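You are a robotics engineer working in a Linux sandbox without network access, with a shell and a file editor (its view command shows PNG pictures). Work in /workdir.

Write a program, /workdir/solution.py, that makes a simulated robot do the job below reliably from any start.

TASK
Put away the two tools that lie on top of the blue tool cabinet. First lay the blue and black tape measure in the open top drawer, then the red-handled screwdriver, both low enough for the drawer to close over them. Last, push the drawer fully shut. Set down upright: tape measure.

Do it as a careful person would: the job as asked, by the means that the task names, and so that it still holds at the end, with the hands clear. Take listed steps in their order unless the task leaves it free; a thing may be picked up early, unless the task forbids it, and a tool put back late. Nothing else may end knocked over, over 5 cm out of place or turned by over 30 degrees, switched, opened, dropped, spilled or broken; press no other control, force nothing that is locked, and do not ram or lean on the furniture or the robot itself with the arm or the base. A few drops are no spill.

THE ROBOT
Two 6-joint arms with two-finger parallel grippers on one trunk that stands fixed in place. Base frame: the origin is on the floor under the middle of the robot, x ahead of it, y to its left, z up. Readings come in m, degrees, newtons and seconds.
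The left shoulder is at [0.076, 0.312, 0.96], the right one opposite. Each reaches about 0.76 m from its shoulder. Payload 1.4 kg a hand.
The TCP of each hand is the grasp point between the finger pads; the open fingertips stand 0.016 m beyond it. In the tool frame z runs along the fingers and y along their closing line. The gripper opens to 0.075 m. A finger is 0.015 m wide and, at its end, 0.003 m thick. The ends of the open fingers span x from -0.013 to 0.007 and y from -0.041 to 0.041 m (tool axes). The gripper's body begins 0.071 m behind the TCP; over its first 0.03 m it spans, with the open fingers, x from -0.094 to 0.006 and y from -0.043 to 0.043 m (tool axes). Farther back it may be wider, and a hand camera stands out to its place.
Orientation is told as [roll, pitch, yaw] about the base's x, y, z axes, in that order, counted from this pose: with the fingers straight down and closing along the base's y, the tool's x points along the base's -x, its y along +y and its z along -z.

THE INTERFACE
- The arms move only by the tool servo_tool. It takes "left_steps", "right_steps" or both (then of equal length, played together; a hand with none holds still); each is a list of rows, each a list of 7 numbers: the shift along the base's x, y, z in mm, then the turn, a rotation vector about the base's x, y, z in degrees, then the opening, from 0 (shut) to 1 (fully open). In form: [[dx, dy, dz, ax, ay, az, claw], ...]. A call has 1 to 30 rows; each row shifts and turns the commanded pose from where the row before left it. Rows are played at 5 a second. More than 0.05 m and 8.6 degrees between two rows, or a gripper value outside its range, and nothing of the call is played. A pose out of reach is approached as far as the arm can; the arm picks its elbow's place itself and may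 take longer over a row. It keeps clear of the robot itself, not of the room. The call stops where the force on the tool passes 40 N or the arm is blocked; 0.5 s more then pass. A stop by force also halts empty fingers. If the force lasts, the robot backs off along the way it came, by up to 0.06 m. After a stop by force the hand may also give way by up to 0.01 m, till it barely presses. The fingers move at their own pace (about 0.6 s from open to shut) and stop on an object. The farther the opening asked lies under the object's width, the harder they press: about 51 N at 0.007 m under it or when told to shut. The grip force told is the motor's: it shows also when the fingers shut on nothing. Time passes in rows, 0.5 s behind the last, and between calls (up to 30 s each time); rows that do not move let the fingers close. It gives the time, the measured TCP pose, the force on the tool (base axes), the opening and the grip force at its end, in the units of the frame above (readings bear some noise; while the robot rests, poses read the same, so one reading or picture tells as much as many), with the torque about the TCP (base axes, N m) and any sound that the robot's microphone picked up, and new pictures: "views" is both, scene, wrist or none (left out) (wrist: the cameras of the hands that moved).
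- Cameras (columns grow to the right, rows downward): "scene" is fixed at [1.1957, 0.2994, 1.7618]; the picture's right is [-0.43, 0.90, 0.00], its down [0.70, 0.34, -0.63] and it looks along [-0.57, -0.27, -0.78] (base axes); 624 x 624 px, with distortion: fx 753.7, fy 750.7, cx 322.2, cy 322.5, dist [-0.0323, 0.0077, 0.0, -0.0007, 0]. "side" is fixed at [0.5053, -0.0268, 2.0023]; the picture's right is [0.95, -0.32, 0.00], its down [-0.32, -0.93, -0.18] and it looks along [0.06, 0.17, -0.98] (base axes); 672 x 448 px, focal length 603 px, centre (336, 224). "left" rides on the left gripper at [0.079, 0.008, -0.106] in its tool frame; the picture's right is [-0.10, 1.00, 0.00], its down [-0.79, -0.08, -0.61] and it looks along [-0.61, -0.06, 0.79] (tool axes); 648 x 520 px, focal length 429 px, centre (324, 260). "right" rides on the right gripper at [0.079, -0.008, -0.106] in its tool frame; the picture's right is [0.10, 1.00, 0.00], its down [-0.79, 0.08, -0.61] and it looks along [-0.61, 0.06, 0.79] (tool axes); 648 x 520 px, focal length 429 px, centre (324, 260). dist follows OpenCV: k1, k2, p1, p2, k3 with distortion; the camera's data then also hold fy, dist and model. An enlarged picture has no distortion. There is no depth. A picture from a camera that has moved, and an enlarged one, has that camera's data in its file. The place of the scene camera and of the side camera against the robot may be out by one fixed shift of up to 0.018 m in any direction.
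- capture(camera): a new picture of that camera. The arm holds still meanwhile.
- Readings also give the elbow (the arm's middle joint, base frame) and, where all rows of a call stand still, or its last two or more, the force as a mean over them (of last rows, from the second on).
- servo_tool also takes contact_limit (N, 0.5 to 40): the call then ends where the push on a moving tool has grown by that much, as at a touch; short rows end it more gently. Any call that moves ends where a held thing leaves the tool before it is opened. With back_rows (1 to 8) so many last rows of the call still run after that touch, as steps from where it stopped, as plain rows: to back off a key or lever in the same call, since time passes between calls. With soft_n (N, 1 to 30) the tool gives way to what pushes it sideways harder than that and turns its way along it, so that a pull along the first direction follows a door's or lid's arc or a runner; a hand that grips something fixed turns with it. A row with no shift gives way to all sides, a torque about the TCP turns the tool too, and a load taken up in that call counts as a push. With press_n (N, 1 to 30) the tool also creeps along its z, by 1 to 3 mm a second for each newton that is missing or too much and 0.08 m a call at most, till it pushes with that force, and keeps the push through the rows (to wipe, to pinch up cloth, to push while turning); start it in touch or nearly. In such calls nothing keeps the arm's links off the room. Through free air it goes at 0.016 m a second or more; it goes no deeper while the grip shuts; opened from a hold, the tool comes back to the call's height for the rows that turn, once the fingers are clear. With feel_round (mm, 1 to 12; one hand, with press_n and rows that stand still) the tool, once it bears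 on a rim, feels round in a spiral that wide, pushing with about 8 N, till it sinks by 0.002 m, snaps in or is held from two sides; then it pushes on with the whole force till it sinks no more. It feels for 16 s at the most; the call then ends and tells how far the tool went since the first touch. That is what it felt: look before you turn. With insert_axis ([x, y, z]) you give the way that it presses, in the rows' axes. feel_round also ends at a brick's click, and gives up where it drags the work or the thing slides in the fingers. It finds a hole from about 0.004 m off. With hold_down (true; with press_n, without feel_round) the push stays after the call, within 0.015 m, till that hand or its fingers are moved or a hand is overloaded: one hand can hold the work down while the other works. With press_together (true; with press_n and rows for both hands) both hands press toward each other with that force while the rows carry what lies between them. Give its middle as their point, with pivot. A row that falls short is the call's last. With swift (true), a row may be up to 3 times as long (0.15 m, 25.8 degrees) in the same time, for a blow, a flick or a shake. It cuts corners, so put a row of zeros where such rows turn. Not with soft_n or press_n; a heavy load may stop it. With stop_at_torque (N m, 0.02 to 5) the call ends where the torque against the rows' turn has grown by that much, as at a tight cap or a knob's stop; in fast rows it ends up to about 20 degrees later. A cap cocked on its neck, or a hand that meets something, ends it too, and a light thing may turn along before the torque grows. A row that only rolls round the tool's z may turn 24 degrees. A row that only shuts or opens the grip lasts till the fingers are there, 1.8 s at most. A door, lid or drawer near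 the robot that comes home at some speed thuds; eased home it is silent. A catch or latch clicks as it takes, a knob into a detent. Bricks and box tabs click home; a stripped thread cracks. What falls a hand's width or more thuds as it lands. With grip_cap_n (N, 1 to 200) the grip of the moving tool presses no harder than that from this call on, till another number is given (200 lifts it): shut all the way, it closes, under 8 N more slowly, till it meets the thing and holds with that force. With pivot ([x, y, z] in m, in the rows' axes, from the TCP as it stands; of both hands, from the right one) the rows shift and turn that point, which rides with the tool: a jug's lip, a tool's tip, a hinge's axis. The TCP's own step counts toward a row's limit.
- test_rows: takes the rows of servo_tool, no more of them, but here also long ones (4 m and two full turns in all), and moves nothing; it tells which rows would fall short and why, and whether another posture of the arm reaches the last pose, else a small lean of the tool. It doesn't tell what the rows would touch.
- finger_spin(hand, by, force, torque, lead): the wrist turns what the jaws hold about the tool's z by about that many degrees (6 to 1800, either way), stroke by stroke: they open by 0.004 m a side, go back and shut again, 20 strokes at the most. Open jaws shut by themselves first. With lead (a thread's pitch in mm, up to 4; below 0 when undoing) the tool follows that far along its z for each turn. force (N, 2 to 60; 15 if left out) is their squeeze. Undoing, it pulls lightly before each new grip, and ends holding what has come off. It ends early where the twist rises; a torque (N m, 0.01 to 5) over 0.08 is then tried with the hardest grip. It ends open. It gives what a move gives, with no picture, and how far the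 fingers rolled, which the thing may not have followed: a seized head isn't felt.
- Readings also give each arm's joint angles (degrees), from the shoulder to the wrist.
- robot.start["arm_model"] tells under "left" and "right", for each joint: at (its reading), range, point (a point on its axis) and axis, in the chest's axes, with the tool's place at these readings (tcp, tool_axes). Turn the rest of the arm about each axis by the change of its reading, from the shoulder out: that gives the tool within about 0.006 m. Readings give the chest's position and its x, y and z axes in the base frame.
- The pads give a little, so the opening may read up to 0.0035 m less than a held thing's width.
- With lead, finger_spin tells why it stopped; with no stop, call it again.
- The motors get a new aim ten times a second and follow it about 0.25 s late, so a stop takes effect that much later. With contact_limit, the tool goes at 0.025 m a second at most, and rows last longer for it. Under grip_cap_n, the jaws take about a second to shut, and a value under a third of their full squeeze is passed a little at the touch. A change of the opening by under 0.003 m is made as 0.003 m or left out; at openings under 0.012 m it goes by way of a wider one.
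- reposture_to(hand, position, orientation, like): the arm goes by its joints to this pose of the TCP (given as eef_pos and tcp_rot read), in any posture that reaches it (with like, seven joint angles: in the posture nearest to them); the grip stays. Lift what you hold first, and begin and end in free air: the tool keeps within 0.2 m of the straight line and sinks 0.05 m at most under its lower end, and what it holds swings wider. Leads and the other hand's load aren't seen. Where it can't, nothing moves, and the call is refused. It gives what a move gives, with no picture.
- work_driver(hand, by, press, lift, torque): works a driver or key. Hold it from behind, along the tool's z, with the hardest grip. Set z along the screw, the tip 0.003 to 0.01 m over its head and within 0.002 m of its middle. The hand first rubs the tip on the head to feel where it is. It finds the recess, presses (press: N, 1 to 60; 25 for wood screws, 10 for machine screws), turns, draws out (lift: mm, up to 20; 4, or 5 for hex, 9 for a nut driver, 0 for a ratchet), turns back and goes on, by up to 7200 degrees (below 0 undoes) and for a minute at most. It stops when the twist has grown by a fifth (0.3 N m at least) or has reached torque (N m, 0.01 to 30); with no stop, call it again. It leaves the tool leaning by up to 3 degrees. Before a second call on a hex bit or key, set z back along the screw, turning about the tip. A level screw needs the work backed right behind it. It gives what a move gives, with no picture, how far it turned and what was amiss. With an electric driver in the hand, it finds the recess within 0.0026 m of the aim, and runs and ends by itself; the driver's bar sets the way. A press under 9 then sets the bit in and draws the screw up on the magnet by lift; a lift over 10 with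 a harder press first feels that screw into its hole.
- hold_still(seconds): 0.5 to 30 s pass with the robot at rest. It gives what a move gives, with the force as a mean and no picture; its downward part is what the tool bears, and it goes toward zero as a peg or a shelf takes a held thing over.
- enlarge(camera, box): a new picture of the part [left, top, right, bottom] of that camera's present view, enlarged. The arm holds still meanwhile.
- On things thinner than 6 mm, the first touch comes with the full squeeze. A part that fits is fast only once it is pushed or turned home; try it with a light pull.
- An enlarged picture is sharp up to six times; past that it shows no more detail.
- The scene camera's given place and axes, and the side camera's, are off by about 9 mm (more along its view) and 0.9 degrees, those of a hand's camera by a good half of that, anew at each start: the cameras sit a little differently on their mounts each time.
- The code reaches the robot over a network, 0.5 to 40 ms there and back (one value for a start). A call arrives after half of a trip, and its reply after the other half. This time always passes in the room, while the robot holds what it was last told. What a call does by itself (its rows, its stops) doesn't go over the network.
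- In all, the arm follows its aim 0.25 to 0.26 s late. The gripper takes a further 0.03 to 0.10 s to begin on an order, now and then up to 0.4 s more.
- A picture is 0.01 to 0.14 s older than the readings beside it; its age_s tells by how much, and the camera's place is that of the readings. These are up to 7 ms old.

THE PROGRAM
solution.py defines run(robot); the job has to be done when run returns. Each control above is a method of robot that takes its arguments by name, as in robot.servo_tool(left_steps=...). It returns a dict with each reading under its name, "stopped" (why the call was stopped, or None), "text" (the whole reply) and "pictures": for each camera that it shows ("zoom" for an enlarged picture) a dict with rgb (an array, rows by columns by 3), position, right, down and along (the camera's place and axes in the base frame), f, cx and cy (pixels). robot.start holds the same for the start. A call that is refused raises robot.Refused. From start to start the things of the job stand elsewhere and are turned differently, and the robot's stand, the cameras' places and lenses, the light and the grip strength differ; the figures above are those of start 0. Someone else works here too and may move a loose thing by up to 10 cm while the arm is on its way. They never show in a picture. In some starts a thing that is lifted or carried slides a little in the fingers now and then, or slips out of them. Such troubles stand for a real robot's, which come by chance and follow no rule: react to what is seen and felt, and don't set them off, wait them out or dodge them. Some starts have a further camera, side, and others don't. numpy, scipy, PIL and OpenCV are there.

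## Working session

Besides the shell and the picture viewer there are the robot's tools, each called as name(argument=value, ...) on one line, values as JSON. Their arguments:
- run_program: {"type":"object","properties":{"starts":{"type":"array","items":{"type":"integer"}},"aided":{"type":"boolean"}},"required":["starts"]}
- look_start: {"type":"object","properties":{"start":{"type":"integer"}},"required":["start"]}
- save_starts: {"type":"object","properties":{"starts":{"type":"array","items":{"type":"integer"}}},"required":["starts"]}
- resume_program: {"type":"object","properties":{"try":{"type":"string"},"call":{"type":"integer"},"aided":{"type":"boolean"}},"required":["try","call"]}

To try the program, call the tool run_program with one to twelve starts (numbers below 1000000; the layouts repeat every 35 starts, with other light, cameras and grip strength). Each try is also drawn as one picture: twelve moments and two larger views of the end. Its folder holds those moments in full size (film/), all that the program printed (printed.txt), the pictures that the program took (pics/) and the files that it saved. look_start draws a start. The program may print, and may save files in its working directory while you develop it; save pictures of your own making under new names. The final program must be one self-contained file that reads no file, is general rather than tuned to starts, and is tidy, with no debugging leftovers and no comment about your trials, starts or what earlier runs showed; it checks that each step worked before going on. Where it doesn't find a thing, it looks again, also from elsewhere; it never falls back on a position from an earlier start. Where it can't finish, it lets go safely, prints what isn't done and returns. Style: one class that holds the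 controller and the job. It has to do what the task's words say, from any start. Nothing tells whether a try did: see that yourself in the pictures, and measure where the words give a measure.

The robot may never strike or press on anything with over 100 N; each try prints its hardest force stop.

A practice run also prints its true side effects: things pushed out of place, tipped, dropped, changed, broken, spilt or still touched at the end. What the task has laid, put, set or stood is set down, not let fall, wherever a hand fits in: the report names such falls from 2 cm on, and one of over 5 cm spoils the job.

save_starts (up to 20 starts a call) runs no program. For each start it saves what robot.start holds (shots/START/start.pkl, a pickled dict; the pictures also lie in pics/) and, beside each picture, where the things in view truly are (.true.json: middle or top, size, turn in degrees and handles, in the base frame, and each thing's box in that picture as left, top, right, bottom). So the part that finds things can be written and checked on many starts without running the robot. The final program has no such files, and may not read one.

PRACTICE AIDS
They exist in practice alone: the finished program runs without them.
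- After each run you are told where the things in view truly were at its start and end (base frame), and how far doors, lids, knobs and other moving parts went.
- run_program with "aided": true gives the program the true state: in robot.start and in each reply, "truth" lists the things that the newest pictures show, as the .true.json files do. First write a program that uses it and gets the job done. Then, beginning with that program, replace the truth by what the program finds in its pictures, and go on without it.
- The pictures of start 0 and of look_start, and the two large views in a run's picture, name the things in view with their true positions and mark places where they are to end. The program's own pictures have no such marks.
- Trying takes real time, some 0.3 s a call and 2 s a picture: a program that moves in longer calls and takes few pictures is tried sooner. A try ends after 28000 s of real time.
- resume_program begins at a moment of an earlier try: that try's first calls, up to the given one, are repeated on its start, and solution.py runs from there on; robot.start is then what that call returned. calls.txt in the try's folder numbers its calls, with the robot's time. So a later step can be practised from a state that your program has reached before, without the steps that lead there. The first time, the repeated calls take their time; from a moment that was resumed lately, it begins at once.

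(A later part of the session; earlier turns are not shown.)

```bash
cd /workdir; python3 dev/show.py 032_start34 0 | cut -c1-200; python3 dev/show.py 032_start30 0 | cut -c1-200
```

```text
runs/032_start34
0 cabinet 0.3000000000000002 [(0.93), (0.97)]
38 spot ruler True 6164 0.68 [-0.072 -0.122 15.473 0.852 0 0]  e [3 1 -1] yaw -1
38 spot tape True 1013 0.69 [0.076 0.122 172.52 0.96 0 0]  e [-2 1 0] yaw 2
38 spot sd True 2249 0.68 [0.07 0.055 -6.61 0.96 0 -0]  e [2 -2 0] yaw 0
38 stow tape True False -inf
38 spot ruler True 6075 0.67 [-0.072 -0.122 -164.532 0.852 0 -0]  e [3 1 -1] yaw -1
43 drag [-0.14, 0.0, 0.09, 2.578] [-15, 68, -90] 5.2 predict [0.016 -0.11 -169.653]
50 drag [-0.14, 0.0, 0.09, 2.576] [-15, 68, -90] 6.2 predict [0.012 -0.11 -169.515]
61 touch 0.0088 lag 0.0155 [-3.1 -0.8 8.8]
65 dragged [-0.8 1.8 -0.9] TRUE [-0.073 -0.123 0.854] yaw 15 tilt 0 f0.8520 | e [-2 0 -0] yaw 1
66 stow tape True False -inf
70 drag [-0.14, 0.0, 0.09, 2.577] [-15, 68, -90] 5.2 predict [0.014 -0.111 -169.582]
74 drag [-0.14, 0.0, 0.09, 2.575] [-15, 68, -90] 6.2 predict [0.015 -0.109 -169.527]
87 touch 0.0032 lag 0.011 [-0.5 -0.8 3.2]
90 dragged [-2 1.7 1.5] TRUE [0.013 -0.118 0.854] yaw 14 tilt 0 f0.8520 | e [-85 -3 -0] yaw 2
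92 spot ruler True 9139 0.62 [0.014 -0.117 14.494 0.852 0 0]  e [0 1 -0] yaw 0
92 stow tape True False -inf
92 spot ruler True 9043 0.62 [0.014 -0.117 -165.698 0.852 0 -0]  e [0 1 -0] yaw 0
96 drag [-0.11, 0.0, 0.06, 10.669] [-15, 63, -90] 14.2 predict [0.072 -0.111 -168.801]
101 drag [-0.11, 0.0, 0.06, 10.846] [-15, 63, -90] 14.8 predict [0.073 -0.112 -168.966]
111 touch 0.0008 lag 0.0088 [-2 -0.7 0.8]
114 dragged [-4.8 0.3 0] TRUE [0.067 -0.117 0.854] yaw 13 tilt 0 f0.8520 | e [-53 0 -0] yaw 1
115 spot ruler True 7623 0.51 [0.055 -0.118 -166.276 0.852 0 -0] TRUE [0.067 -0.117 0.854] yaw 13 tilt 0 f0.8520 | e [-12 -1 -0] yaw 1
115 stow tape True False -inf
115 spot ruler True 9561 0.63 [0.069 -0.114 -166.305 0.852 0 -0]  e [2 3 -0] yaw 1
124 spot ruler True 9623 0.75 [0.077 -0.115 -166.626 0.852 0 -0] TRUE [0.067 -0.117 0.854] yaw 13 tilt 0 f0.8520 | e [9 2 -1] yaw 0
135 touch 0.0008 lag 0.0128 [-4.1 0.6 0.8]
136 picked ruler TRUE [0.066 -0.116 0.855] yaw 14 tilt 0 f0.8520 | e [4 0 5] yaw -0
140 stow tape True False -inf
158 touch -0.0015 lag 0.0096 [-5.4 4.6 -1.5]
162 spot ruler True 8011 0.68 [0.256 0.189 170.333 0.96 1.6 -0]  e [4 0 -2] yaw 0
174 picked ruler TRUE [0.252 0.189 0.968] yaw -10 tilt 2 f0.9600 | e [5 0 -1] yaw 0
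177 inspect 7886 [0.62 0.73] [0.5 -1.9 -0.4 0.5 0.1 10.8] TRUE [0.251 0.191 1.028] yaw -11 tilt 3 f1.0190 | e [-1 1 -6] yaw 1
177 stow tape True False -inf
177 stroke [59.257 0.016 18.124 0.092 11.865 8.215 12.368] [-0.162] predict (0.117 0.089 159) (0.117 0.089 159)
185 stroke [58.507 0.015 18.122 0.091 11.772 8.221 12.021] [-0.143] predict (0.120 0.089 159) (0.120 0.089 159)
199 spot tape True 681 0.71 [0.077 0.097 154.69 0.96 0 -0]  e [0 -2 0] yaw -5
199 stow tape True False -inf
199 stroke [0.207 0.045 3.684 0.03 29.064 8.652 29.594] [-0.236] predict (0.076 0.094 158) (0.076 0.094 159)
209 stroke [0.337 0.047 15.953 0.03 20.643 8.934 22.418] [-0.228] predict (0.077 0.091 160) (0.078 0.091 159)
222 stow tape True False -inf
222 stroke [6.016 0.049 26.428 0.03 26.143 8.994 20.92] [-0.225] predict (0.078 0.095 166) (0.079 0.095 165)
226 stroke [3.492 0.051 30.305 0.03 29.788 8.878 23.855] [-0.223] predict (0.078 0.097 165) (0.079 0.097 164)
240 stow tape True False -inf
240 stroke [-56.452 0.043 16.369 0.15 12.123 7.064 11.176] [0.003] predict (0.203 0.097 169) (0.202 0.099 180)
254 stroke [-55.025 0.051 17.195 0.15 13.613 3.233 12.748] [0.015] predict (0.200 0.102 175) (0.200 0.100 179)
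273 spot tape True 317 0.69 [0.198 0.109 -175.247 0.96 0 -0]  e [0 2 1] yaw 4
273 stow tape True False -0.76
273 stroke [-61.307 0.04 -35.665 0.076 -10.772 3 15.639] [0.039] predict (0.256 0.127 -174) (0.254 0.132 161)
278 stroke [-62.811 0.048 -32.817 0.074 -12.507 3 20.621] [0.039] predict (0.255 0.128 -178) (0.253 0.130 163)
292 spot tape True 662 0.83 [0.255 0.13 -160.706 0.96 0 0]  e [1 2 1] yaw 5
292 stow tape True False 0.36
292 stroke [31.418 0.097 25.084 0.048 -20.391 4.53 22.398] [0.037] predict (0.250 0.083 160) (0.252 0.082 160)
306 stroke [31.252 0.101 25.81 0.046 -20.049 4.39 23.887] [0.047] predict (0.250 0.084 160) (0.252 0.083 160)
321 spot tape True 560 0.73 [0.248 0.092 156.078 0.96 0 0]  e [-1 -2 0] yaw -4
321 stow tape True False 1.87
339 touch -0.0055 lag 0.0082 [-3.8 1.8 -5.5]
344 spot ruler True 7144 0.65 [0.257 0.201 169.552 0.96 1.6 0]  e [1 -1 -2] yaw -0
354 picked ruler TRUE [0.255 0.201 0.968] yaw -11 tilt 2 f0.9600 | e [2 -1 -2] yaw 1
357 berth -3.97 [0.075 -0.104 180] pivot 0.0
363 SETBACK there is no room for the ruler in the drawer
363 stow tape True False 1.87
385 touch -0.008 lag 0.0095 [-5.2 4.5 -8]
390 spot ruler True 7636 0.69 [0.254 0.187 170.184 0.96 1.6 0]  e [2 -1 -2] yaw 0
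401 picked ruler TRUE [0.251 0.187 0.968] yaw -11 tilt 2 f0.9600 | e [3 1 -0] yaw 1
403 berth -3.97 [0.075 -0.104 180] pivot 0.0
410 berth -3.38 [0.06 -0.104 180] pivot 0.0
420 touch 0.0 lag 0.0097 [-3.5 0.6 0]
425 spot ruler True 9566 0.72 [0.067 -0.105 -179.635 0.852 0 0] TRUE [0.058 -0.105 0.854] yaw 0 tilt 0 f0.8520 | e [9 0 -0] yaw 0
425 stow tape True False 1.87
434 spot ruler True 7165 0.65 [0.065 -0.102 -179.932 0.852 0 0]  e [7 3 -0] yaw 0
440 picked tape TRUE [0.249 0.093 0.993] yaw 160 tilt 0 f0.9600 | e [-1 2 0] yaw -1
444 berth 9.77 [0.225 -0.209 180] pivot 0.0
 level True
450 berth 10.43 [0.225 -0.209 180] pivot 0.0
462 touch 0.017 lag 0.0204 [-7.5 0.4 17]
467 spot tape True 845 0.81 [0.219 -0.205 -176.914 0.852 0 -0]  e [1 6 -1] yaw 4
467 stow tape False True 2.18
467 spot ruler True 8041 0.66 [0.066 -0.104 -179.653 0.852 0 0] TRUE [0.058 -0.105 0.854] yaw 0 tilt 0 f0.8520 | e [8 1 -1] yaw 0
467 stow sd True False -inf
483 touch 0.0004 lag 0.0117 [-3.6 0 0.4]
484 picked ruler TRUE [0.054 -0.104 0.856] yaw 1 tilt 1 f0.8520 | e [4 2 4] yaw -1
488 spot tape True 675 0.8 [0.219 -0.209 173.289 0.852 0 0]  e [1 2 -1] yaw -6
488 stow sd True False -inf
495 spot tape True 827 0.78 [0.22 -0.206 -177.163 0.852 0 0]  e [2 6 -1] yaw 4
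505 touch -0.0012 lag 0.009 [-5.3 2.3 -1.2]
510 spot ruler True 8572 0.72 [0.235 0.145 -179.967 0.96 1.6 -0]  e [3 -1 -2] yaw 0
514 spot ruler True 8465 0.71 [0.237 0.145 179.899 0.96 1.6 -0]  e [4 -1 -2] yaw -0
521 picked ruler TRUE [0.233 0.145 0.968] yaw -1 tilt 2 f0.9600 | e [5 1 0] yaw 1
523 stow sd True False -inf
523 stroke [-14.791 0.038 17.392 0.141 -8.444 6.755 16.943] [-0.237] predict (0.111 0.129 4) (0.131 0.111 -33)
532 stroke [-15.805 0.032 11.963 0.142 -5.02 6.692 20.164] [-0.224] predict (0.100 0.116 -101) (0.129 0.112 -38)
547 spot sd True 1675 0.79 [0.109 0.111 -20.63 0.96 0 -0]  e [0 -4 2] yaw -4
547 stow sd True False -inf
547 stroke [-40.419 -0.005 -31.207 0.15 10.362 3 23.829] [-0.092] predict (0.166 0.137 -84) (0.160 0.165 -98)
556 stroke [-40.419 -0.005 -31.207 0.15 10.362 3 23.829] [-0.082] predict (0.166 0.137 -84) (0.160 0.165 -98)
574 spot sd True 1188 0.95 [0.149 0.156 -77.937 0.96 0 0]  e [-4 -2 2] yaw -4
574 stow sd True False -inf
574 stroke [-64.574 0.036 -22.051 0.093 0.481 3 14.509] [-0.022] predict (0.188 0.150 -103) (0.187 0.141 -102)
581 stroke [-65.126 0.03 -23.434 0.098 0.123 3 13.875] [-0.007] predict (0.196 0.157 -102) (0.194 0.138 -102)
596 spot sd True 1412 0.97 [0.19 0.174 -98.064 0.96 0 -0]  e [-6 4 2] yaw -2
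596 stow sd True False -inf
596 stroke [53.684 0.06 12.221 0.139 -23.873 5.465 13.256] [0.025] predict (0.187 0.127 170) (0.185 0.131 155)
611 inspect 1422 [-0.41 0.8] [0.5 5.2 -0.1 -6.3 1.5 9.5] TRUE [0.232 0.326 1.027] yaw 16 tilt 74 f0.9930 | e [-2 -2 -2] yaw -0
611 stroke [52.091 0.078 10.047 0.144 -24.605 4.625 17.884] [0.04] predict (0.202 0.123 111) (0.188 0.113 163)
627 spot sd True 1493 0.67 [0.181 0.123 166.44 0.96 0 -0]  e [4 2 3] yaw -4
627 stow sd True False 1.66
633 inspect 8209 [0.47 0.67] [-0.4 -0.9 0 19.6 0.2 0.3] TRUE [0.262 0.195 1.041] yaw -10 tilt 3 f1.0330 | e [9 0 -10] yaw 0
644 touch -0.0104 lag 0.0106 [-2.8 4.3 -10.4]
648 spot ruler True 7265 0.68 [0.251 0.201 169.711 0.96 1.6 -0]  e [2 -1 -2] yaw -0
658 picked ruler TRUE [0.248 0.201 0.968] yaw -11 tilt 2 f0.9600 | e [4 0 -5] yaw 1
660 berth -3.97 [0.075 -0.104 180] pivot 0.0
666 spot tape True 1203 0.82 [0.218 -0.209 173.813 0.852 0 -0]  e [0 2 -1] yaw -5
666 berth -2.98 [0.06 -0.104 180] pivot 0.0
678 touch 0.0008 lag 0.0128 [-4.2 0.2 0.8]
683 spot ruler True 10067 0.74 [0.065 -0.11 -178.11 0.852 0 -0] TRUE [0.057 -0.111 0.854] yaw 2 tilt 0 f0.8520 | e [9 0 -0] yaw -0
683 spot tape True 1029 0.84 [0.219 -0.205 -177.133 0.852 0 -0]  e [1 6 -1] yaw 4
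683 spot tape True 940 0.77 [0.218 -0.209 174.974 0.852 0 -0]  e [0 3 -1] yaw -4
683 stow sd True False 1.64
687 drag [-0.11, 180.0, 0.09, 5.09] [-15, 53, 90] 7.3 predict [-0.024 -0.113 -177.232]
693 spot ruler True 8624 0.66 [0.055 -0.109 -178.387 0.852 0 0]  e [-1 1 -1] yaw -0
693 spot tape True 828 0.79 [0.219 -0.205 -176.595 0.852 0 -0]  e [1 6 -0] yaw 4
693 drag [-0.11, 180.0, 0.09, 4.695] [-15, 58, 90] 8.0 predict [-0.035 -0.11 -177.857]
702 touch -0.0002 lag 0.012 [-4.9 -0.7 -0.2]
705 dragged [-3.8 0.5 1.3] TRUE [-0.016 -0.111 0.854] yaw 3 tilt 0 f0.8520 | e [71 1 -1] yaw -1
706 spot ruler True 8088 0.72 [0.032 -0.107 -178.342 0.852 0 0] TRUE [-0.016 -0.111 0.854] yaw 3 tilt 0 f0.8520 | e [47 3 -1] yaw -1
706 spot tape True 378 0.79 [0.226 -0.209 -179.901 0.852 0 -0] TRUE [0.218 -0.211 0.886] yaw 179 tilt 1 f0.8520 | e [8 2 -0] yaw 1
706 spot ruler True 8377 0.73 [0.007 -0.108 -177.6 0.852 0 0] TRUE [-0.016 -0.111 0.854] yaw 3 tilt 0 f0.8520 | e [23 2 -1] yaw -1
706 stow sd True False 1.63
710 drag [-0.08, 195.0, 0.035, 1.683] [-15, 63, 90] 5.4 predict [-0.027 -0.115 -179.034]
712 spot ruler True 8839 0.74 [-0.016 -0.108 -177.037 0.852 0 0]  e [-1 3 -0] yaw -0
712 spot tape True 507 0.76 [0.222 -0.206 -175.466 0.852 0 -0]  e [4 5 -1] yaw 6
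712 drag [-0.08, 195.0, 0.035, 1.363] [-15, 68, 90] 5.0 predict [-0.05 -0.115 -178.408]
721 touch 0.0003 lag 0.0123 [-2.2 0.4 0.3]
722 dragged [-1.4 1.6 2.3] TRUE [-0.049 -0.116 0.854] yaw 2 tilt 0 f0.8520 | e [32 8 -0] yaw 1
724 spot ruler True 7541 0.74 [-0.048 -0.114 -177.237 0.852 0 0]  e [-1 2 -0] yaw 1
724 spot tape False 36 0.41 [0.233 -0.215 -15.204 0.852 0 -90]  e [15 -3 -18] yaw -14
724 stow sd True False 1.65
736 spot tape True 827 0.77 [0.219 -0.205 -176.654 0.852 0 -0]  e [1 6 -1] yaw 4
743 picked sd TRUE [0.177 0.121 0.973] yaw 170 tilt 79 f0.9480 | e [1 5 5] yaw -3
746 berth 2.57 [0.15 -0.119 180] pivot 0.0
 level True
751 spot tape True 570 0.78 [0.218 -0.208 175.534 0.852 0 -0]  e [1 3 -1] yaw -3
751 berth 3.17 [0.15 -0.134 180] pivot 0.0
764 touch 0.0011 lag 0.0131 [-3.6 0.5 1.1]
770 spot tape True 708 0.84 [0.22 -0.205 -176.813 0.852 0 -0]  e [2 6 -0] yaw 4
770 spot sd True 1377 0.9 [0.151 -0.133 -179.525 0.852 0 0]  e [5 6 3] yaw -4
770 stow sd False True 0.43
 play 1 {'contact_limit': 30} tcp [0.2596 -0.0457 0.9062] err [-0.4 -0.6 -1.4] F [-3.8, -0.6, -2.8] gap 0.0 796s heard: click
798 touch -0.0102 lag 0.0133 [-0.3 10.2 -2.6]
798 pushed -0.0102
runs/032_start30
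0 cabinet 0.3040000000000002 [(0.93), (0.99)]
41 spot ruler True 4394 0.54 [-0.079 -0.126 -165.534 0.852 0 -0]  e [-5 -3 -1] yaw -2
41 spot tape True 356 0.74 [-0.261 0.095 -29.232 0.96 0 0]  e [2 0 0] yaw -7
41 spot sd True 1981 0.89 [-0.178 0.175 167.099 0.96 0 0]  e [-1 1 1] yaw 0
41 stow tape True False 0.42
50 spot ruler True 3686 0.54 [-0.079 -0.127 15.278 0.852 0 0]  e [-4 -4 -0] yaw -1
57 picked tape TRUE [-0.263 0.09 0.994] yaw -14 tilt 0 f0.9600 | e [-3 0 -1] yaw 2
61 berth 6.37 [-0.21 -0.075 0] pivot 0.0
 level True
65 berth 7.06 [-0.21 -0.075 0] pivot 0.0
80 touch 0.0 lag 0.0083 [1 0.2 0]
86 spot tape True 285 0.93 [-0.205 -0.074 -0.622 0.852 0 0]  e [1 2 -0] yaw 1
86 stow tape False True 1.54
86 stow sd True False -inf
92 drag [-0.11, 105.0, 0.02, 5.072] [0, 48, 90] 8.1 predict [-0.075 -0.114 11.418]
99 drag [-0.08, 180.0, 0.02, 3.898] [0, 53, 90] 7.9 predict [-0.099 -0.127 13.519]
112 touch 0.0001 lag 0.0114 [3.7 -0.9 0.1]
113 dragged [7.7 -1.5 1.3] TRUE [-0.086 -0.123 0.854] yaw 15 tilt 0 f0.8520 | e [7 -3 -0] yaw -1
114 spot ruler True 7436 0.72 [-0.093 -0.124 15.263 0.852 0 0]  e [-6 -1 -0] yaw 0
114 stow sd True False -inf
118 drag [-0.08, 30.0, 0.02, 4.44] [0, 53, 90] 8.4 predict [-0.075 -0.115 14.234]
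123 drag [-0.11, 45.0, 0.02, 0.835] [0, 48, 90] 4.7 predict [-0.076 -0.113 13.091]
137 touch 0.0006 lag 0.0126 [3.3 -0.7 0.6]
139 dragged [1.1 -1.8 0.6] TRUE [-0.086 -0.123 0.854] yaw 15 tilt 0 f0.8520 | e [-6 0 -0] yaw 0
140 stow sd True False -inf
156 touch 0.0018 lag 0.014 [3.6 -0.2 1.8]
158 picked ruler TRUE [-0.085 -0.122 0.854] yaw 16 tilt 0 f0.8520 | e [6 3 5] yaw -0
162 stow sd True False -inf
178 touch 0.0005 lag 0.0119 [4.8 2.7 0.5]
183 spot ruler True 3738 0.62 [-0.253 0.042 0.32 0.96 1.6 0]  e [2 -3 -2] yaw 0
194 picked ruler TRUE [-0.255 0.045 0.968] yaw 1 tilt 2 f0.9600 | e [3 0 -3] yaw -1
197 stow sd True False -inf
197 stroke [57.906 0.069 36.418 0.15 12.529 3 12.354] [-0.057] predict (-0.182 0.189 65) (-0.200 0.198 91)
210 stroke [58.57 0.059 32.56 0.15 17.151 3 11.905] [-0.033] predict (-0.179 0.189 52) (-0.194 0.198 74)
227 spot sd True 1360 0.95 [-0.188 0.189 78.222 0.96 0 0]  e [-3 0 0] yaw -1
227 stow sd True False -inf
227 stroke [-27.228 -0.01 -18.546 0.15 5.15 10 20.269] [0.012] predict (-0.171 0.112 3) (-0.170 0.111 2)
243 stroke [-27.231 -0.01 -18.309 0.15 6.013 9.919 20.478] [0.022] predict (-0.171 0.113 3) (-0.170 0.112 1)
259 spot sd True 1148 0.88 [-0.167 0.136 36.12 0.96 0 0]  e [-3 1 0] yaw 1
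259 stow sd True False -0.84
259 stroke [52.093 0.044 -8.066 0.081 -24.726 3 29.732] [0.03] predict (-0.208 0.165 41) (-0.208 0.164 40)
272 stroke [52.624 0.05 -4.613 0.084 -26.021 6.658 25.582] [0.04] predict (-0.203 0.169 38) (-0.207 0.163 39)
285 spot tape True 182 0.62 [-0.205 -0.071 -14.8 0.852 0 -0] TRUE [-0.206 -0.076 0.886] yaw -2 tilt 1 f0.8520 | e [1 5 -1] yaw -13
285 spot sd True 1292 0.98 [-0.205 0.156 40.339 0.96 0 0]  e [-3 0 1] yaw -1
285 stow sd True False 1.24
292 inspect 5074 [0.45 0.6] [-0.5 -0.6 0.3 0.2 1.9 8.3] TRUE [-0.091 -0.118 1.025] yaw 6 tilt 3 f1.0180 | e [2 -1 -3] yaw -0
292 spot tape True 546 0.88 [-0.207 -0.075 -0.517 0.852 0 -0]  e [-1 1 -1] yaw 1
292 berth -0.92 [-0.075 -0.15 0] pivot 0.0
308 touch -0.0003 lag 0.0114 [3.2 0 -0.3]
313 spot ruler True 5643 0.66 [-0.069 -0.153 0.182 0.852 0 0]  e [3 -3 -1] yaw 0
313 stow sd True False 1.26
329 picked sd TRUE [-0.2 0.156 0.975] yaw 40 tilt 0 f0.9590 | e [1 -6 2] yaw -7
333 berth 1.77 [-0.15 -0.165 0] pivot 0.0
 level True
338 berth 2.96 [-0.15 -0.195 0] pivot 0.0
350 touch 0.0 lag 0.0122 [4.6 1.3 0]
356 spot sd True 1087 0.83 [-0.145 -0.191 3.66 0.852 0 0]  e [-5 0 1] yaw -1
356 stow sd False True -inf
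 play 1 {'contact_limit': 30} tcp [-0.2575 -0.0429 0.9108] err [2.5 4.7 3.2] F [1.0, -3.6, 0.7] gap 0.0 382s heard: click
385 touch -0.0094 lag 0.0139 [2.9 9.4 0.8]
385 pushed -0.0094
```

View /workdir/runs/032_start34/film.png

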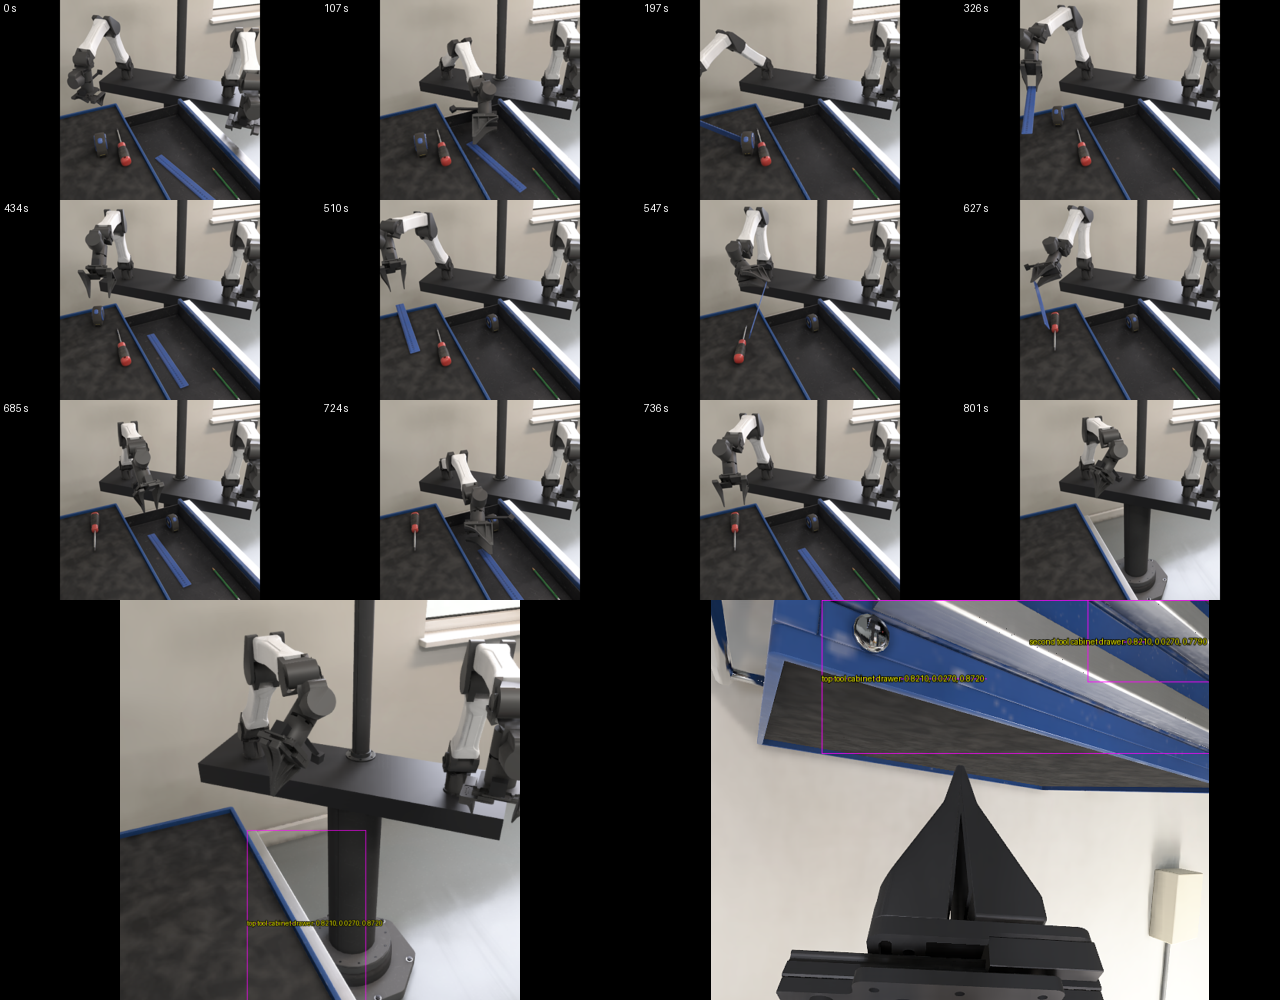

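```bash
cd /workdir; python3 dev/show.py 032_start30 2 100 150 | cut -c1-220 | grep -v "pencil\|spot sd\|spot tape"; python3 dev/show.py 032_start34 2 55 92 | cut -c1-220 | grep -v "pencil\|spot sd\|spot tape"
```

```text
runs/032_start30
 play 2 tcp [-0.1458 -0.1465 0.9399] err [-1 -3.5 -0.6] F [-2.4, 2.3, 1.6] gap 0.0748 104s
 play 1 tcp [-0.145 -0.1431 0.9415] err [-0.2 -0.1 1] F [-7.4, 7.0, -2.5] gap 0.0748 105s
 play 3 tcp [-0.1446 -0.1409 0.9147] err [0.2 2.1 1.2] F [-2.3, 3.0, 1.0] gap 0.0748 106s
 play 1 tcp [-0.144 -0.1433 0.9152] err [0.8 -0.3 1.7] F [-3.0, 3.2, 0.8] gap 0.0748 107s
 play 1 {'contact_limit': 30} tcp [-0.1455 -0.1433 0.9073] err [-0.7 -0.3 -1.8] F [-2.8, 4.4, 0.7] gap 0.0748 108s
 sink 0.0137 -0.0018
 play 1 {'contact_limit': 30} tcp [-0.1449 -0.1427 0.9033] err [-0.1 0.3 -0.9] F [-1.8, 2.6, 0.9] gap 0.0748 108s
 sink 0.0087 -0.0009
 play 1 {'contact_limit': 30} tcp [-0.1448 -0.1435 0.8988] err [0 -0.5 -0.3] F [-1.2, 1.5, 1.3] gap 0.0748 109s
 sink 0.0037 -0.0003
 play 1 {'contact_limit': 30} tcp [-0.144 -0.1415 0.896] err [0.8 1.5 1.8] F [0.6, -0.7, 2.5] gap 0.0748 110s
 sink -0.0013 0.0018
 play 1 {'contact_limit': 30} tcp [-0.1416 -0.143 0.8957] err [3.2 0 6.6] F [-4.5, 5.6, -1.0] gap 0.0748 111s
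 sink -0.0063 0.0066
 play 1 {'contact_limit': 30} tcp [-0.1411 -0.1439 0.8956] err [3.7 -0.9 11.4] F [-3.1, 4.4, 2.8] gap 0.0748 112s
 sink -0.0113 0.0114
112 touch 0.0001 lag 0.0114 [3.7 -0.9 0.1]
 play 5 tcp [-0.1571 -0.1445 0.8968] err [7.7 -1.5 9.2] F [5.1, -6.5, 1.5] gap 0.0748 113s
113 dragged [7.7 -1.5 1.3] TRUE [-0.086 -0.123 0.854] yaw 15 tilt 0 f0.8520 | e [7 -3 -0] yaw -1
 play 3 tcp [-0.1646 -0.1413 0.9319] err [0.2 1.7 -8.5] F [0.4, -0.6, -1.3] gap 0.0748 114s
 looknr 7
114 look 0.23 7 [0.1 0.1 0 -0.1 0.2 -1.3]
114 spot ruler True 7436 0.72 [-0.093 -0.124 15.263 0.852 0 0] TRUE [-0.087 -0.123 0.854] yaw 15 tilt 0 f0.8520 | e [-6 -1 -0] yaw 0
114 stow sd True False -inf
 looknr 8
114 look 0.23 7 [0.1 0.1 0 -0.1 0.2 -1.2]
114 spot ruler True 7273 0.7 [-0.093 -0.124 15.194 0.852 0 0] TRUE [-0.087 -0.123 0.854] yaw 15 tilt 0 f0.8520 | e [-6 -1 -0] yaw 0
 fingers 0.075 0.0748 0.1 118s
118 drag [-0.08, 30.0, 0.02, 4.44] [0, 53, 90] 8.4 predict [-0.075 -0.115 14.234]
 play 2 tcp [-0.1557 -0.1426 0.9493] err [2.3 -0.8 8.8] F [-5.8, 6.4, -0.4] gap 0.0748 122s
 play 1 tcp [-0.1588 -0.1415 0.9397] err [-0.7 0.3 -0.8] F [0.0, 1.5, 0.7] gap 0.0748 123s
 looknr 9
123 look 0.53 17 [0 0.1 0 0 0 -0.1]
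123 spot ruler True 7340 0.71 [-0.091 -0.123 15.174 0.852 0 0] TRUE [-0.087 -0.123 0.854] yaw 15 tilt 0 f0.8520 | e [-4 0 -0] yaw 0
123 drag [-0.11, 45.0, 0.02, 0.835] [0, 48, 90] 4.7 predict [-0.076 -0.113 13.091]
 play 2 tcp [-0.1833 -0.1474 0.9319] err [-1.2 1.4 -7.4] F [8.3, -9.5, -0.6] gap 0.0748 128s
 play 1 tcp [-0.1837 -0.1502 0.9352] err [-1.6 -1.4 -4.1] F [-4.6, 6.3, -2.4] gap 0.0748 129s
 play 1 tcp [-0.1816 -0.1491 0.9391] err [0.6 -0.3 -0.2] F [-0.1, 0.4, -1.7] gap 0.0748 130s
 play 3 tcp [-0.1813 -0.1492 0.922] err [0.9 -0.4 9.7] F [0.6, 0.0, 2.3] gap 0.0748 131s
 play 1 tcp [-0.1816 -0.1478 0.9105] err [0.5 1 -1.8] F [-1.9, 1.6, 2.2] gap 0.0748 131s
 play 1 tcp [-0.1823 -0.15 0.9096] err [-0.1 -1.2 -2.7] F [5.1, -6.9, -0.5] gap 0.0748 132s
 play 1 tcp [-0.1837 -0.1475 0.9084] err [-1.6 1.3 -3.9] F [-0.3, 0.9, -2.2] gap 0.0748 133s
 play 1 {'contact_limit': 30} tcp [-0.1818 -0.1494 0.9065] err [0.3 -0.6 4.2] F [4.7, -6.1, 1.1] gap 0.0748 134s
 sink 0.0081 0.0042
 play 1 {'contact_limit': 30} tcp [-0.1821 -0.1501 0.9039] err [0.1 -1.3 6.5] F [-2.8, 1.9, 2.1] gap 0.0748 135s
 sink 0.0031 0.0065
 play 1 {'contact_limit': 30} tcp [-0.1817 -0.1487 0.8991] err [0.5 0.1 6.8] F [-2.0, 2.9, 1.7] gap 0.0748 136s
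 sink -0.0019 0.0068
 play 1 {'contact_limit': 30} tcp [-0.1823 -0.1485 0.8933] err [-0.2 0.3 5.9] F [-1.5, 0.2, 2.4] gap 0.0748 136s
 sink -0.0069 0.0059
 play 1 {'contact_limit': 30} tcp [-0.1789 -0.1495 0.8949] err [3.3 -0.7 12.6] F [0.4, -0.7, 3.2] gap 0.0748 137s
 sink -0.0119 0.0126
137 touch 0.0006 lag 0.0126 [3.3 -0.7 0.6]
 play 4 tcp [-0.1669 -0.1364 0.8949] err [1.1 -1.8 7.9] F [-7.9, 8.0, 0.0] gap 0.0748 139s
139 dragged [1.1 -1.8 0.6] TRUE [-0.086 -0.123 0.854] yaw 15 tilt 0 f0.8520 | e [-6 0 -0] yaw 0
 play 3 tcp [-0.1691 -0.1347 0.9399] err [-1.1 0 0.6] F [0.1, -0.1, -2.4] gap 0.0748 140s
 looknr 10
140 look 0.47 15 [0.1 0.1 0 -0.1 0.2 -1.3]
140 spot ruler True 7579 0.7 [-0.09 -0.122 14.633 0.852 0 0] TRUE [-0.086 -0.123 0.854] yaw 15 tilt 0 f0.8520 | e [-4 1 -0] yaw -0
140 stow sd True False -inf
 looknr 11
140 look 0.41 13 [0.1 0.1 0 -0.1 0.2 -1.3]
140 spot ruler True 7594 0.7 [-0.091 -0.121 14.595 0.852 0 0] TRUE [-0.086 -0.123 0.854] yaw 15 tilt 0 f0.8520 | e [-5 1 -0] yaw -0
 fingers 0.056 0.056 0.0 143s
 play 16 tcp [-0.2178 -0.1548 0.9374] err [-0.1 -0.5 -6.4] F [5.5, -7.0, 0.3] gap 0.056 147s
 play 1 tcp [-0.2163 -0.1546 0.9446] err [1.3 -0.3 0.8] F [7.3, -10.5, 1.0] gap 0.056 148s
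 looknr 12
148 look 0.26 22 [0.1 0.1 -0.2 0.4 -0.7 -0.5]
148 spot ruler True 6107 0.63 [-0.083 -0.121 15.157 0.852 0 -0] TRUE [-0.086 -0.123 0.854] yaw 15 tilt 0 f0.8520 | e [3 2 -0] yaw 0
 play 2 tcp [-0.2092 -0.1557 0.9432] err [1 -0.3 0.4] F [6.3, -7.4, 0.4] gap 0.056 150s
runs/032_start34
 play 3 tcp [0.0609 -0.0817 0.9111] err [-0.2 -0.1 -3.9] F [2.5, 1.6, 1.6] gap 0.0749 55s
 play 1 tcp [0.0601 -0.0815 0.9111] err [-1 0.1 -3.9] F [5.1, 4.0, 0.9] gap 0.0749 56s
 play 1 tcp [0.0622 -0.0812 0.9072] err [1.1 0.4 -7.9] F [0.5, 0.5, -0.4] gap 0.0749 57s
 play 1 tcp [0.0615 -0.0815 0.9114] err [0.3 0.2 -3.7] F [2.1, 1.8, 0.1] gap 0.0749 57s
 play 1 {'contact_limit': 30} tcp [0.0613 -0.0824 0.9077] err [0.2 -0.8 2.3] F [-1.0, -1.4, 1.2] gap 0.0749 59s
 sink 0.0083 0.0023
 play 1 {'contact_limit': 30} tcp [0.0592 -0.0813 0.9145] err [-2 0.3 14.1] F [-10.2, -9.4, 0.8] gap 0.0749 59s
 sink 0.0033 0.0141
 play 1 {'contact_limit': 30} tcp [0.0607 -0.0812 0.9051] err [-0.4 0.5 9.7] F [2.1, 1.3, 0.5] gap 0.0749 60s
 sink -0.0017 0.0097
 play 1 {'contact_limit': 30} tcp [0.0581 -0.0824 0.9058] err [-3.1 -0.8 15.5] F [1.9, 2.2, 1.0] gap 0.0749 61s
 sink -0.0067 0.0155
61 touch 0.0088 lag 0.0155 [-3.1 -0.8 8.8]
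 play 16 tcp [0.1503 -0.0799 0.8961] err [-0.8 1.8 3.1] F [5.7, 7.6, -3.0] gap 0.0749 65s
65 dragged [-0.8 1.8 -0.9] TRUE [-0.073 -0.123 0.854] yaw 15 tilt 0 f0.8520 | e [-2 0 -0] yaw 1
 play 4 tcp [0.1493 -0.0815 0.9447] err [-1.9 0.1 2.7] F [-0.9, -1.3, -2.0] gap 0.0749 66s
 looknr 3
66 look 0.16 16 [0 0 0 0 0.6 0.8]
66 spot ruler True 8605 0.68 [-0.073 -0.123 -164.684 0.852 0 -0] TRUE [-0.073 -0.123 0.854] yaw 15 tilt 0 f0.8520 | e [0 0 -0] yaw 0
66 stow tape True False -inf
 looknr 4
66 look 0.16 16 [0 0 0 0 0.6 0.8]
66 spot ruler True 8631 0.68 [-0.074 -0.123 -164.428 0.852 0 -0] TRUE [-0.073 -0.123 0.854] yaw 15 tilt 0 f0.8520 | e [-1 0 -0] yaw 1
 fingers 0.075 0.0749 0.2 70s
70 drag [-0.14, 0.0, 0.09, 2.577] [-15, 68, -90] 5.2 predict [0.014 -0.111 -169.582]
 play 5 tcp [0.0619 -0.0818 0.9542] err [-0.5 0.1 12.1] F [-11.6, -10.8, -0.1] gap 0.0749 73s
 play 1 tcp [0.0623 -0.0829 0.9495] err [-0.1 -1 7.5] F [-10.7, -10.8, 0.2] gap 0.0749 74s
 play 1 tcp [0.0622 -0.0828 0.9396] err [-0.2 -0.9 -2.4] F [-11.9, -13.0, -0.1] gap 0.0749 74s
 looknr 5
74 look 0.18 13 [0.1 -0.1 0.1 -0.3 -0.8 -1.7]
74 spot ruler True 8897 0.65 [-0.072 -0.121 -164.346 0.852 0 -0] TRUE [-0.073 -0.123 0.854] yaw 15 tilt 0 f0.8520 | e [1 1 -0] yaw 1
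74 drag [-0.14, 0.0, 0.09, 2.575] [-15, 68, -90] 6.2 predict [0.015 -0.109 -169.527]
 play 1 tcp [0.0657 -0.079 0.9287] err [1.5 1.3 -13.3] F [11.4, 12.0, -1.5] gap 0.0749 78s
 play 1 tcp [0.0639 -0.0818 0.9382] err [-0.2 -1.5 -3.9] F [-3.1, -4.2, -1.3] gap 0.0749 79s
 play 1 tcp [0.0641 -0.0791 0.9405] err [0 1.2 -1.6] F [13.0, 11.4, -1.2] gap 0.0749 80s
 play 3 tcp [0.0652 -0.0797 0.9252] err [1.1 0.6 10.2] F [3.7, 3.9, 0.7] gap 0.0749 81s
 play 2 tcp [0.0608 -0.0836 0.9213] err [-3.3 -3.3 6.2] F [-7.7, -7.8, 1.9] gap 0.0749 82s
 play 1 tcp [0.0649 -0.0783 0.9117] err [0.8 2 -3.3] F [0.9, 2.0, -1.1] gap 0.0749 83s
 play 1 tcp [0.0651 -0.0812 0.9102] err [1 -0.9 -4.9] F [8.3, 9.0, -3.4] gap 0.0749 83s
 play 1 {'contact_limit': 30} tcp [0.0648 -0.0787 0.909] err [0.6 1.6 4.9] F [5.6, 5.9, 1.2] gap 0.0749 84s
 sink 0.0071 0.0049
 play 1 {'contact_limit': 30} tcp [0.0647 -0.0812 0.9077] err [0.6 -0.9 8.5] F [0.7, 0.7, 1.1] gap 0.0749 85s
 sink 0.0021 0.0085
 play 1 {'contact_limit': 30} tcp [0.0638 -0.08 0.908] err [-0.4 0.3 13.9] F [0.6, 1.4, 0.5] gap 0.0749 86s
 sink -0.0029 0.0139
 play 1 {'contact_limit': 30} tcp [0.0636 -0.0811 0.9002] err [-0.5 -0.8 11] F [-2.8, -2.6, 2.4] gap 0.0749 87s
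 sink -0.0079 0.011
87 touch 0.0032 lag 0.011 [-0.5 -0.8 3.2]
 play 16 tcp [0.1521 -0.0786 0.8985] err [-2 1.7 6.3] F [4.4, 4.3, -1.4] gap 0.0749 90s
90 dragged [-2 1.7 1.5] TRUE [0.013 -0.118 0.854] yaw 14 tilt 0 f0.8520 | e [-85 -3 -0] yaw 2
 play 3 tcp [0.1525 -0.0812 0.9425] err [-1.6 -0.9 0.5] F [-0.2, -1.1, -2.5] gap 0.0749 92s
 looknr 6
92 look 0.15 15 [0 0 0 0 0.7 0.9]
92 spot ruler True 9139 0.62 [0.014 -0.117 14.494 0.852 0 0] TRUE [0.013 -0.118 0.854] yaw 14 tilt 0 f0.8520 | e [0 1 -0] yaw 0
92 stow tape True False -inf
 looknr 7
92 look 0.56 58 [0 -0.2 0 0.1 -0.9 -2.8]
92 spot ruler True 9043 0.62 [0.014 -0.117 -165.698 0.852 0 -0] TRUE [0.013 -0.118 0.854] yaw 14 tilt 0 f0.8520 | e [0 1 -0] yaw 0
```

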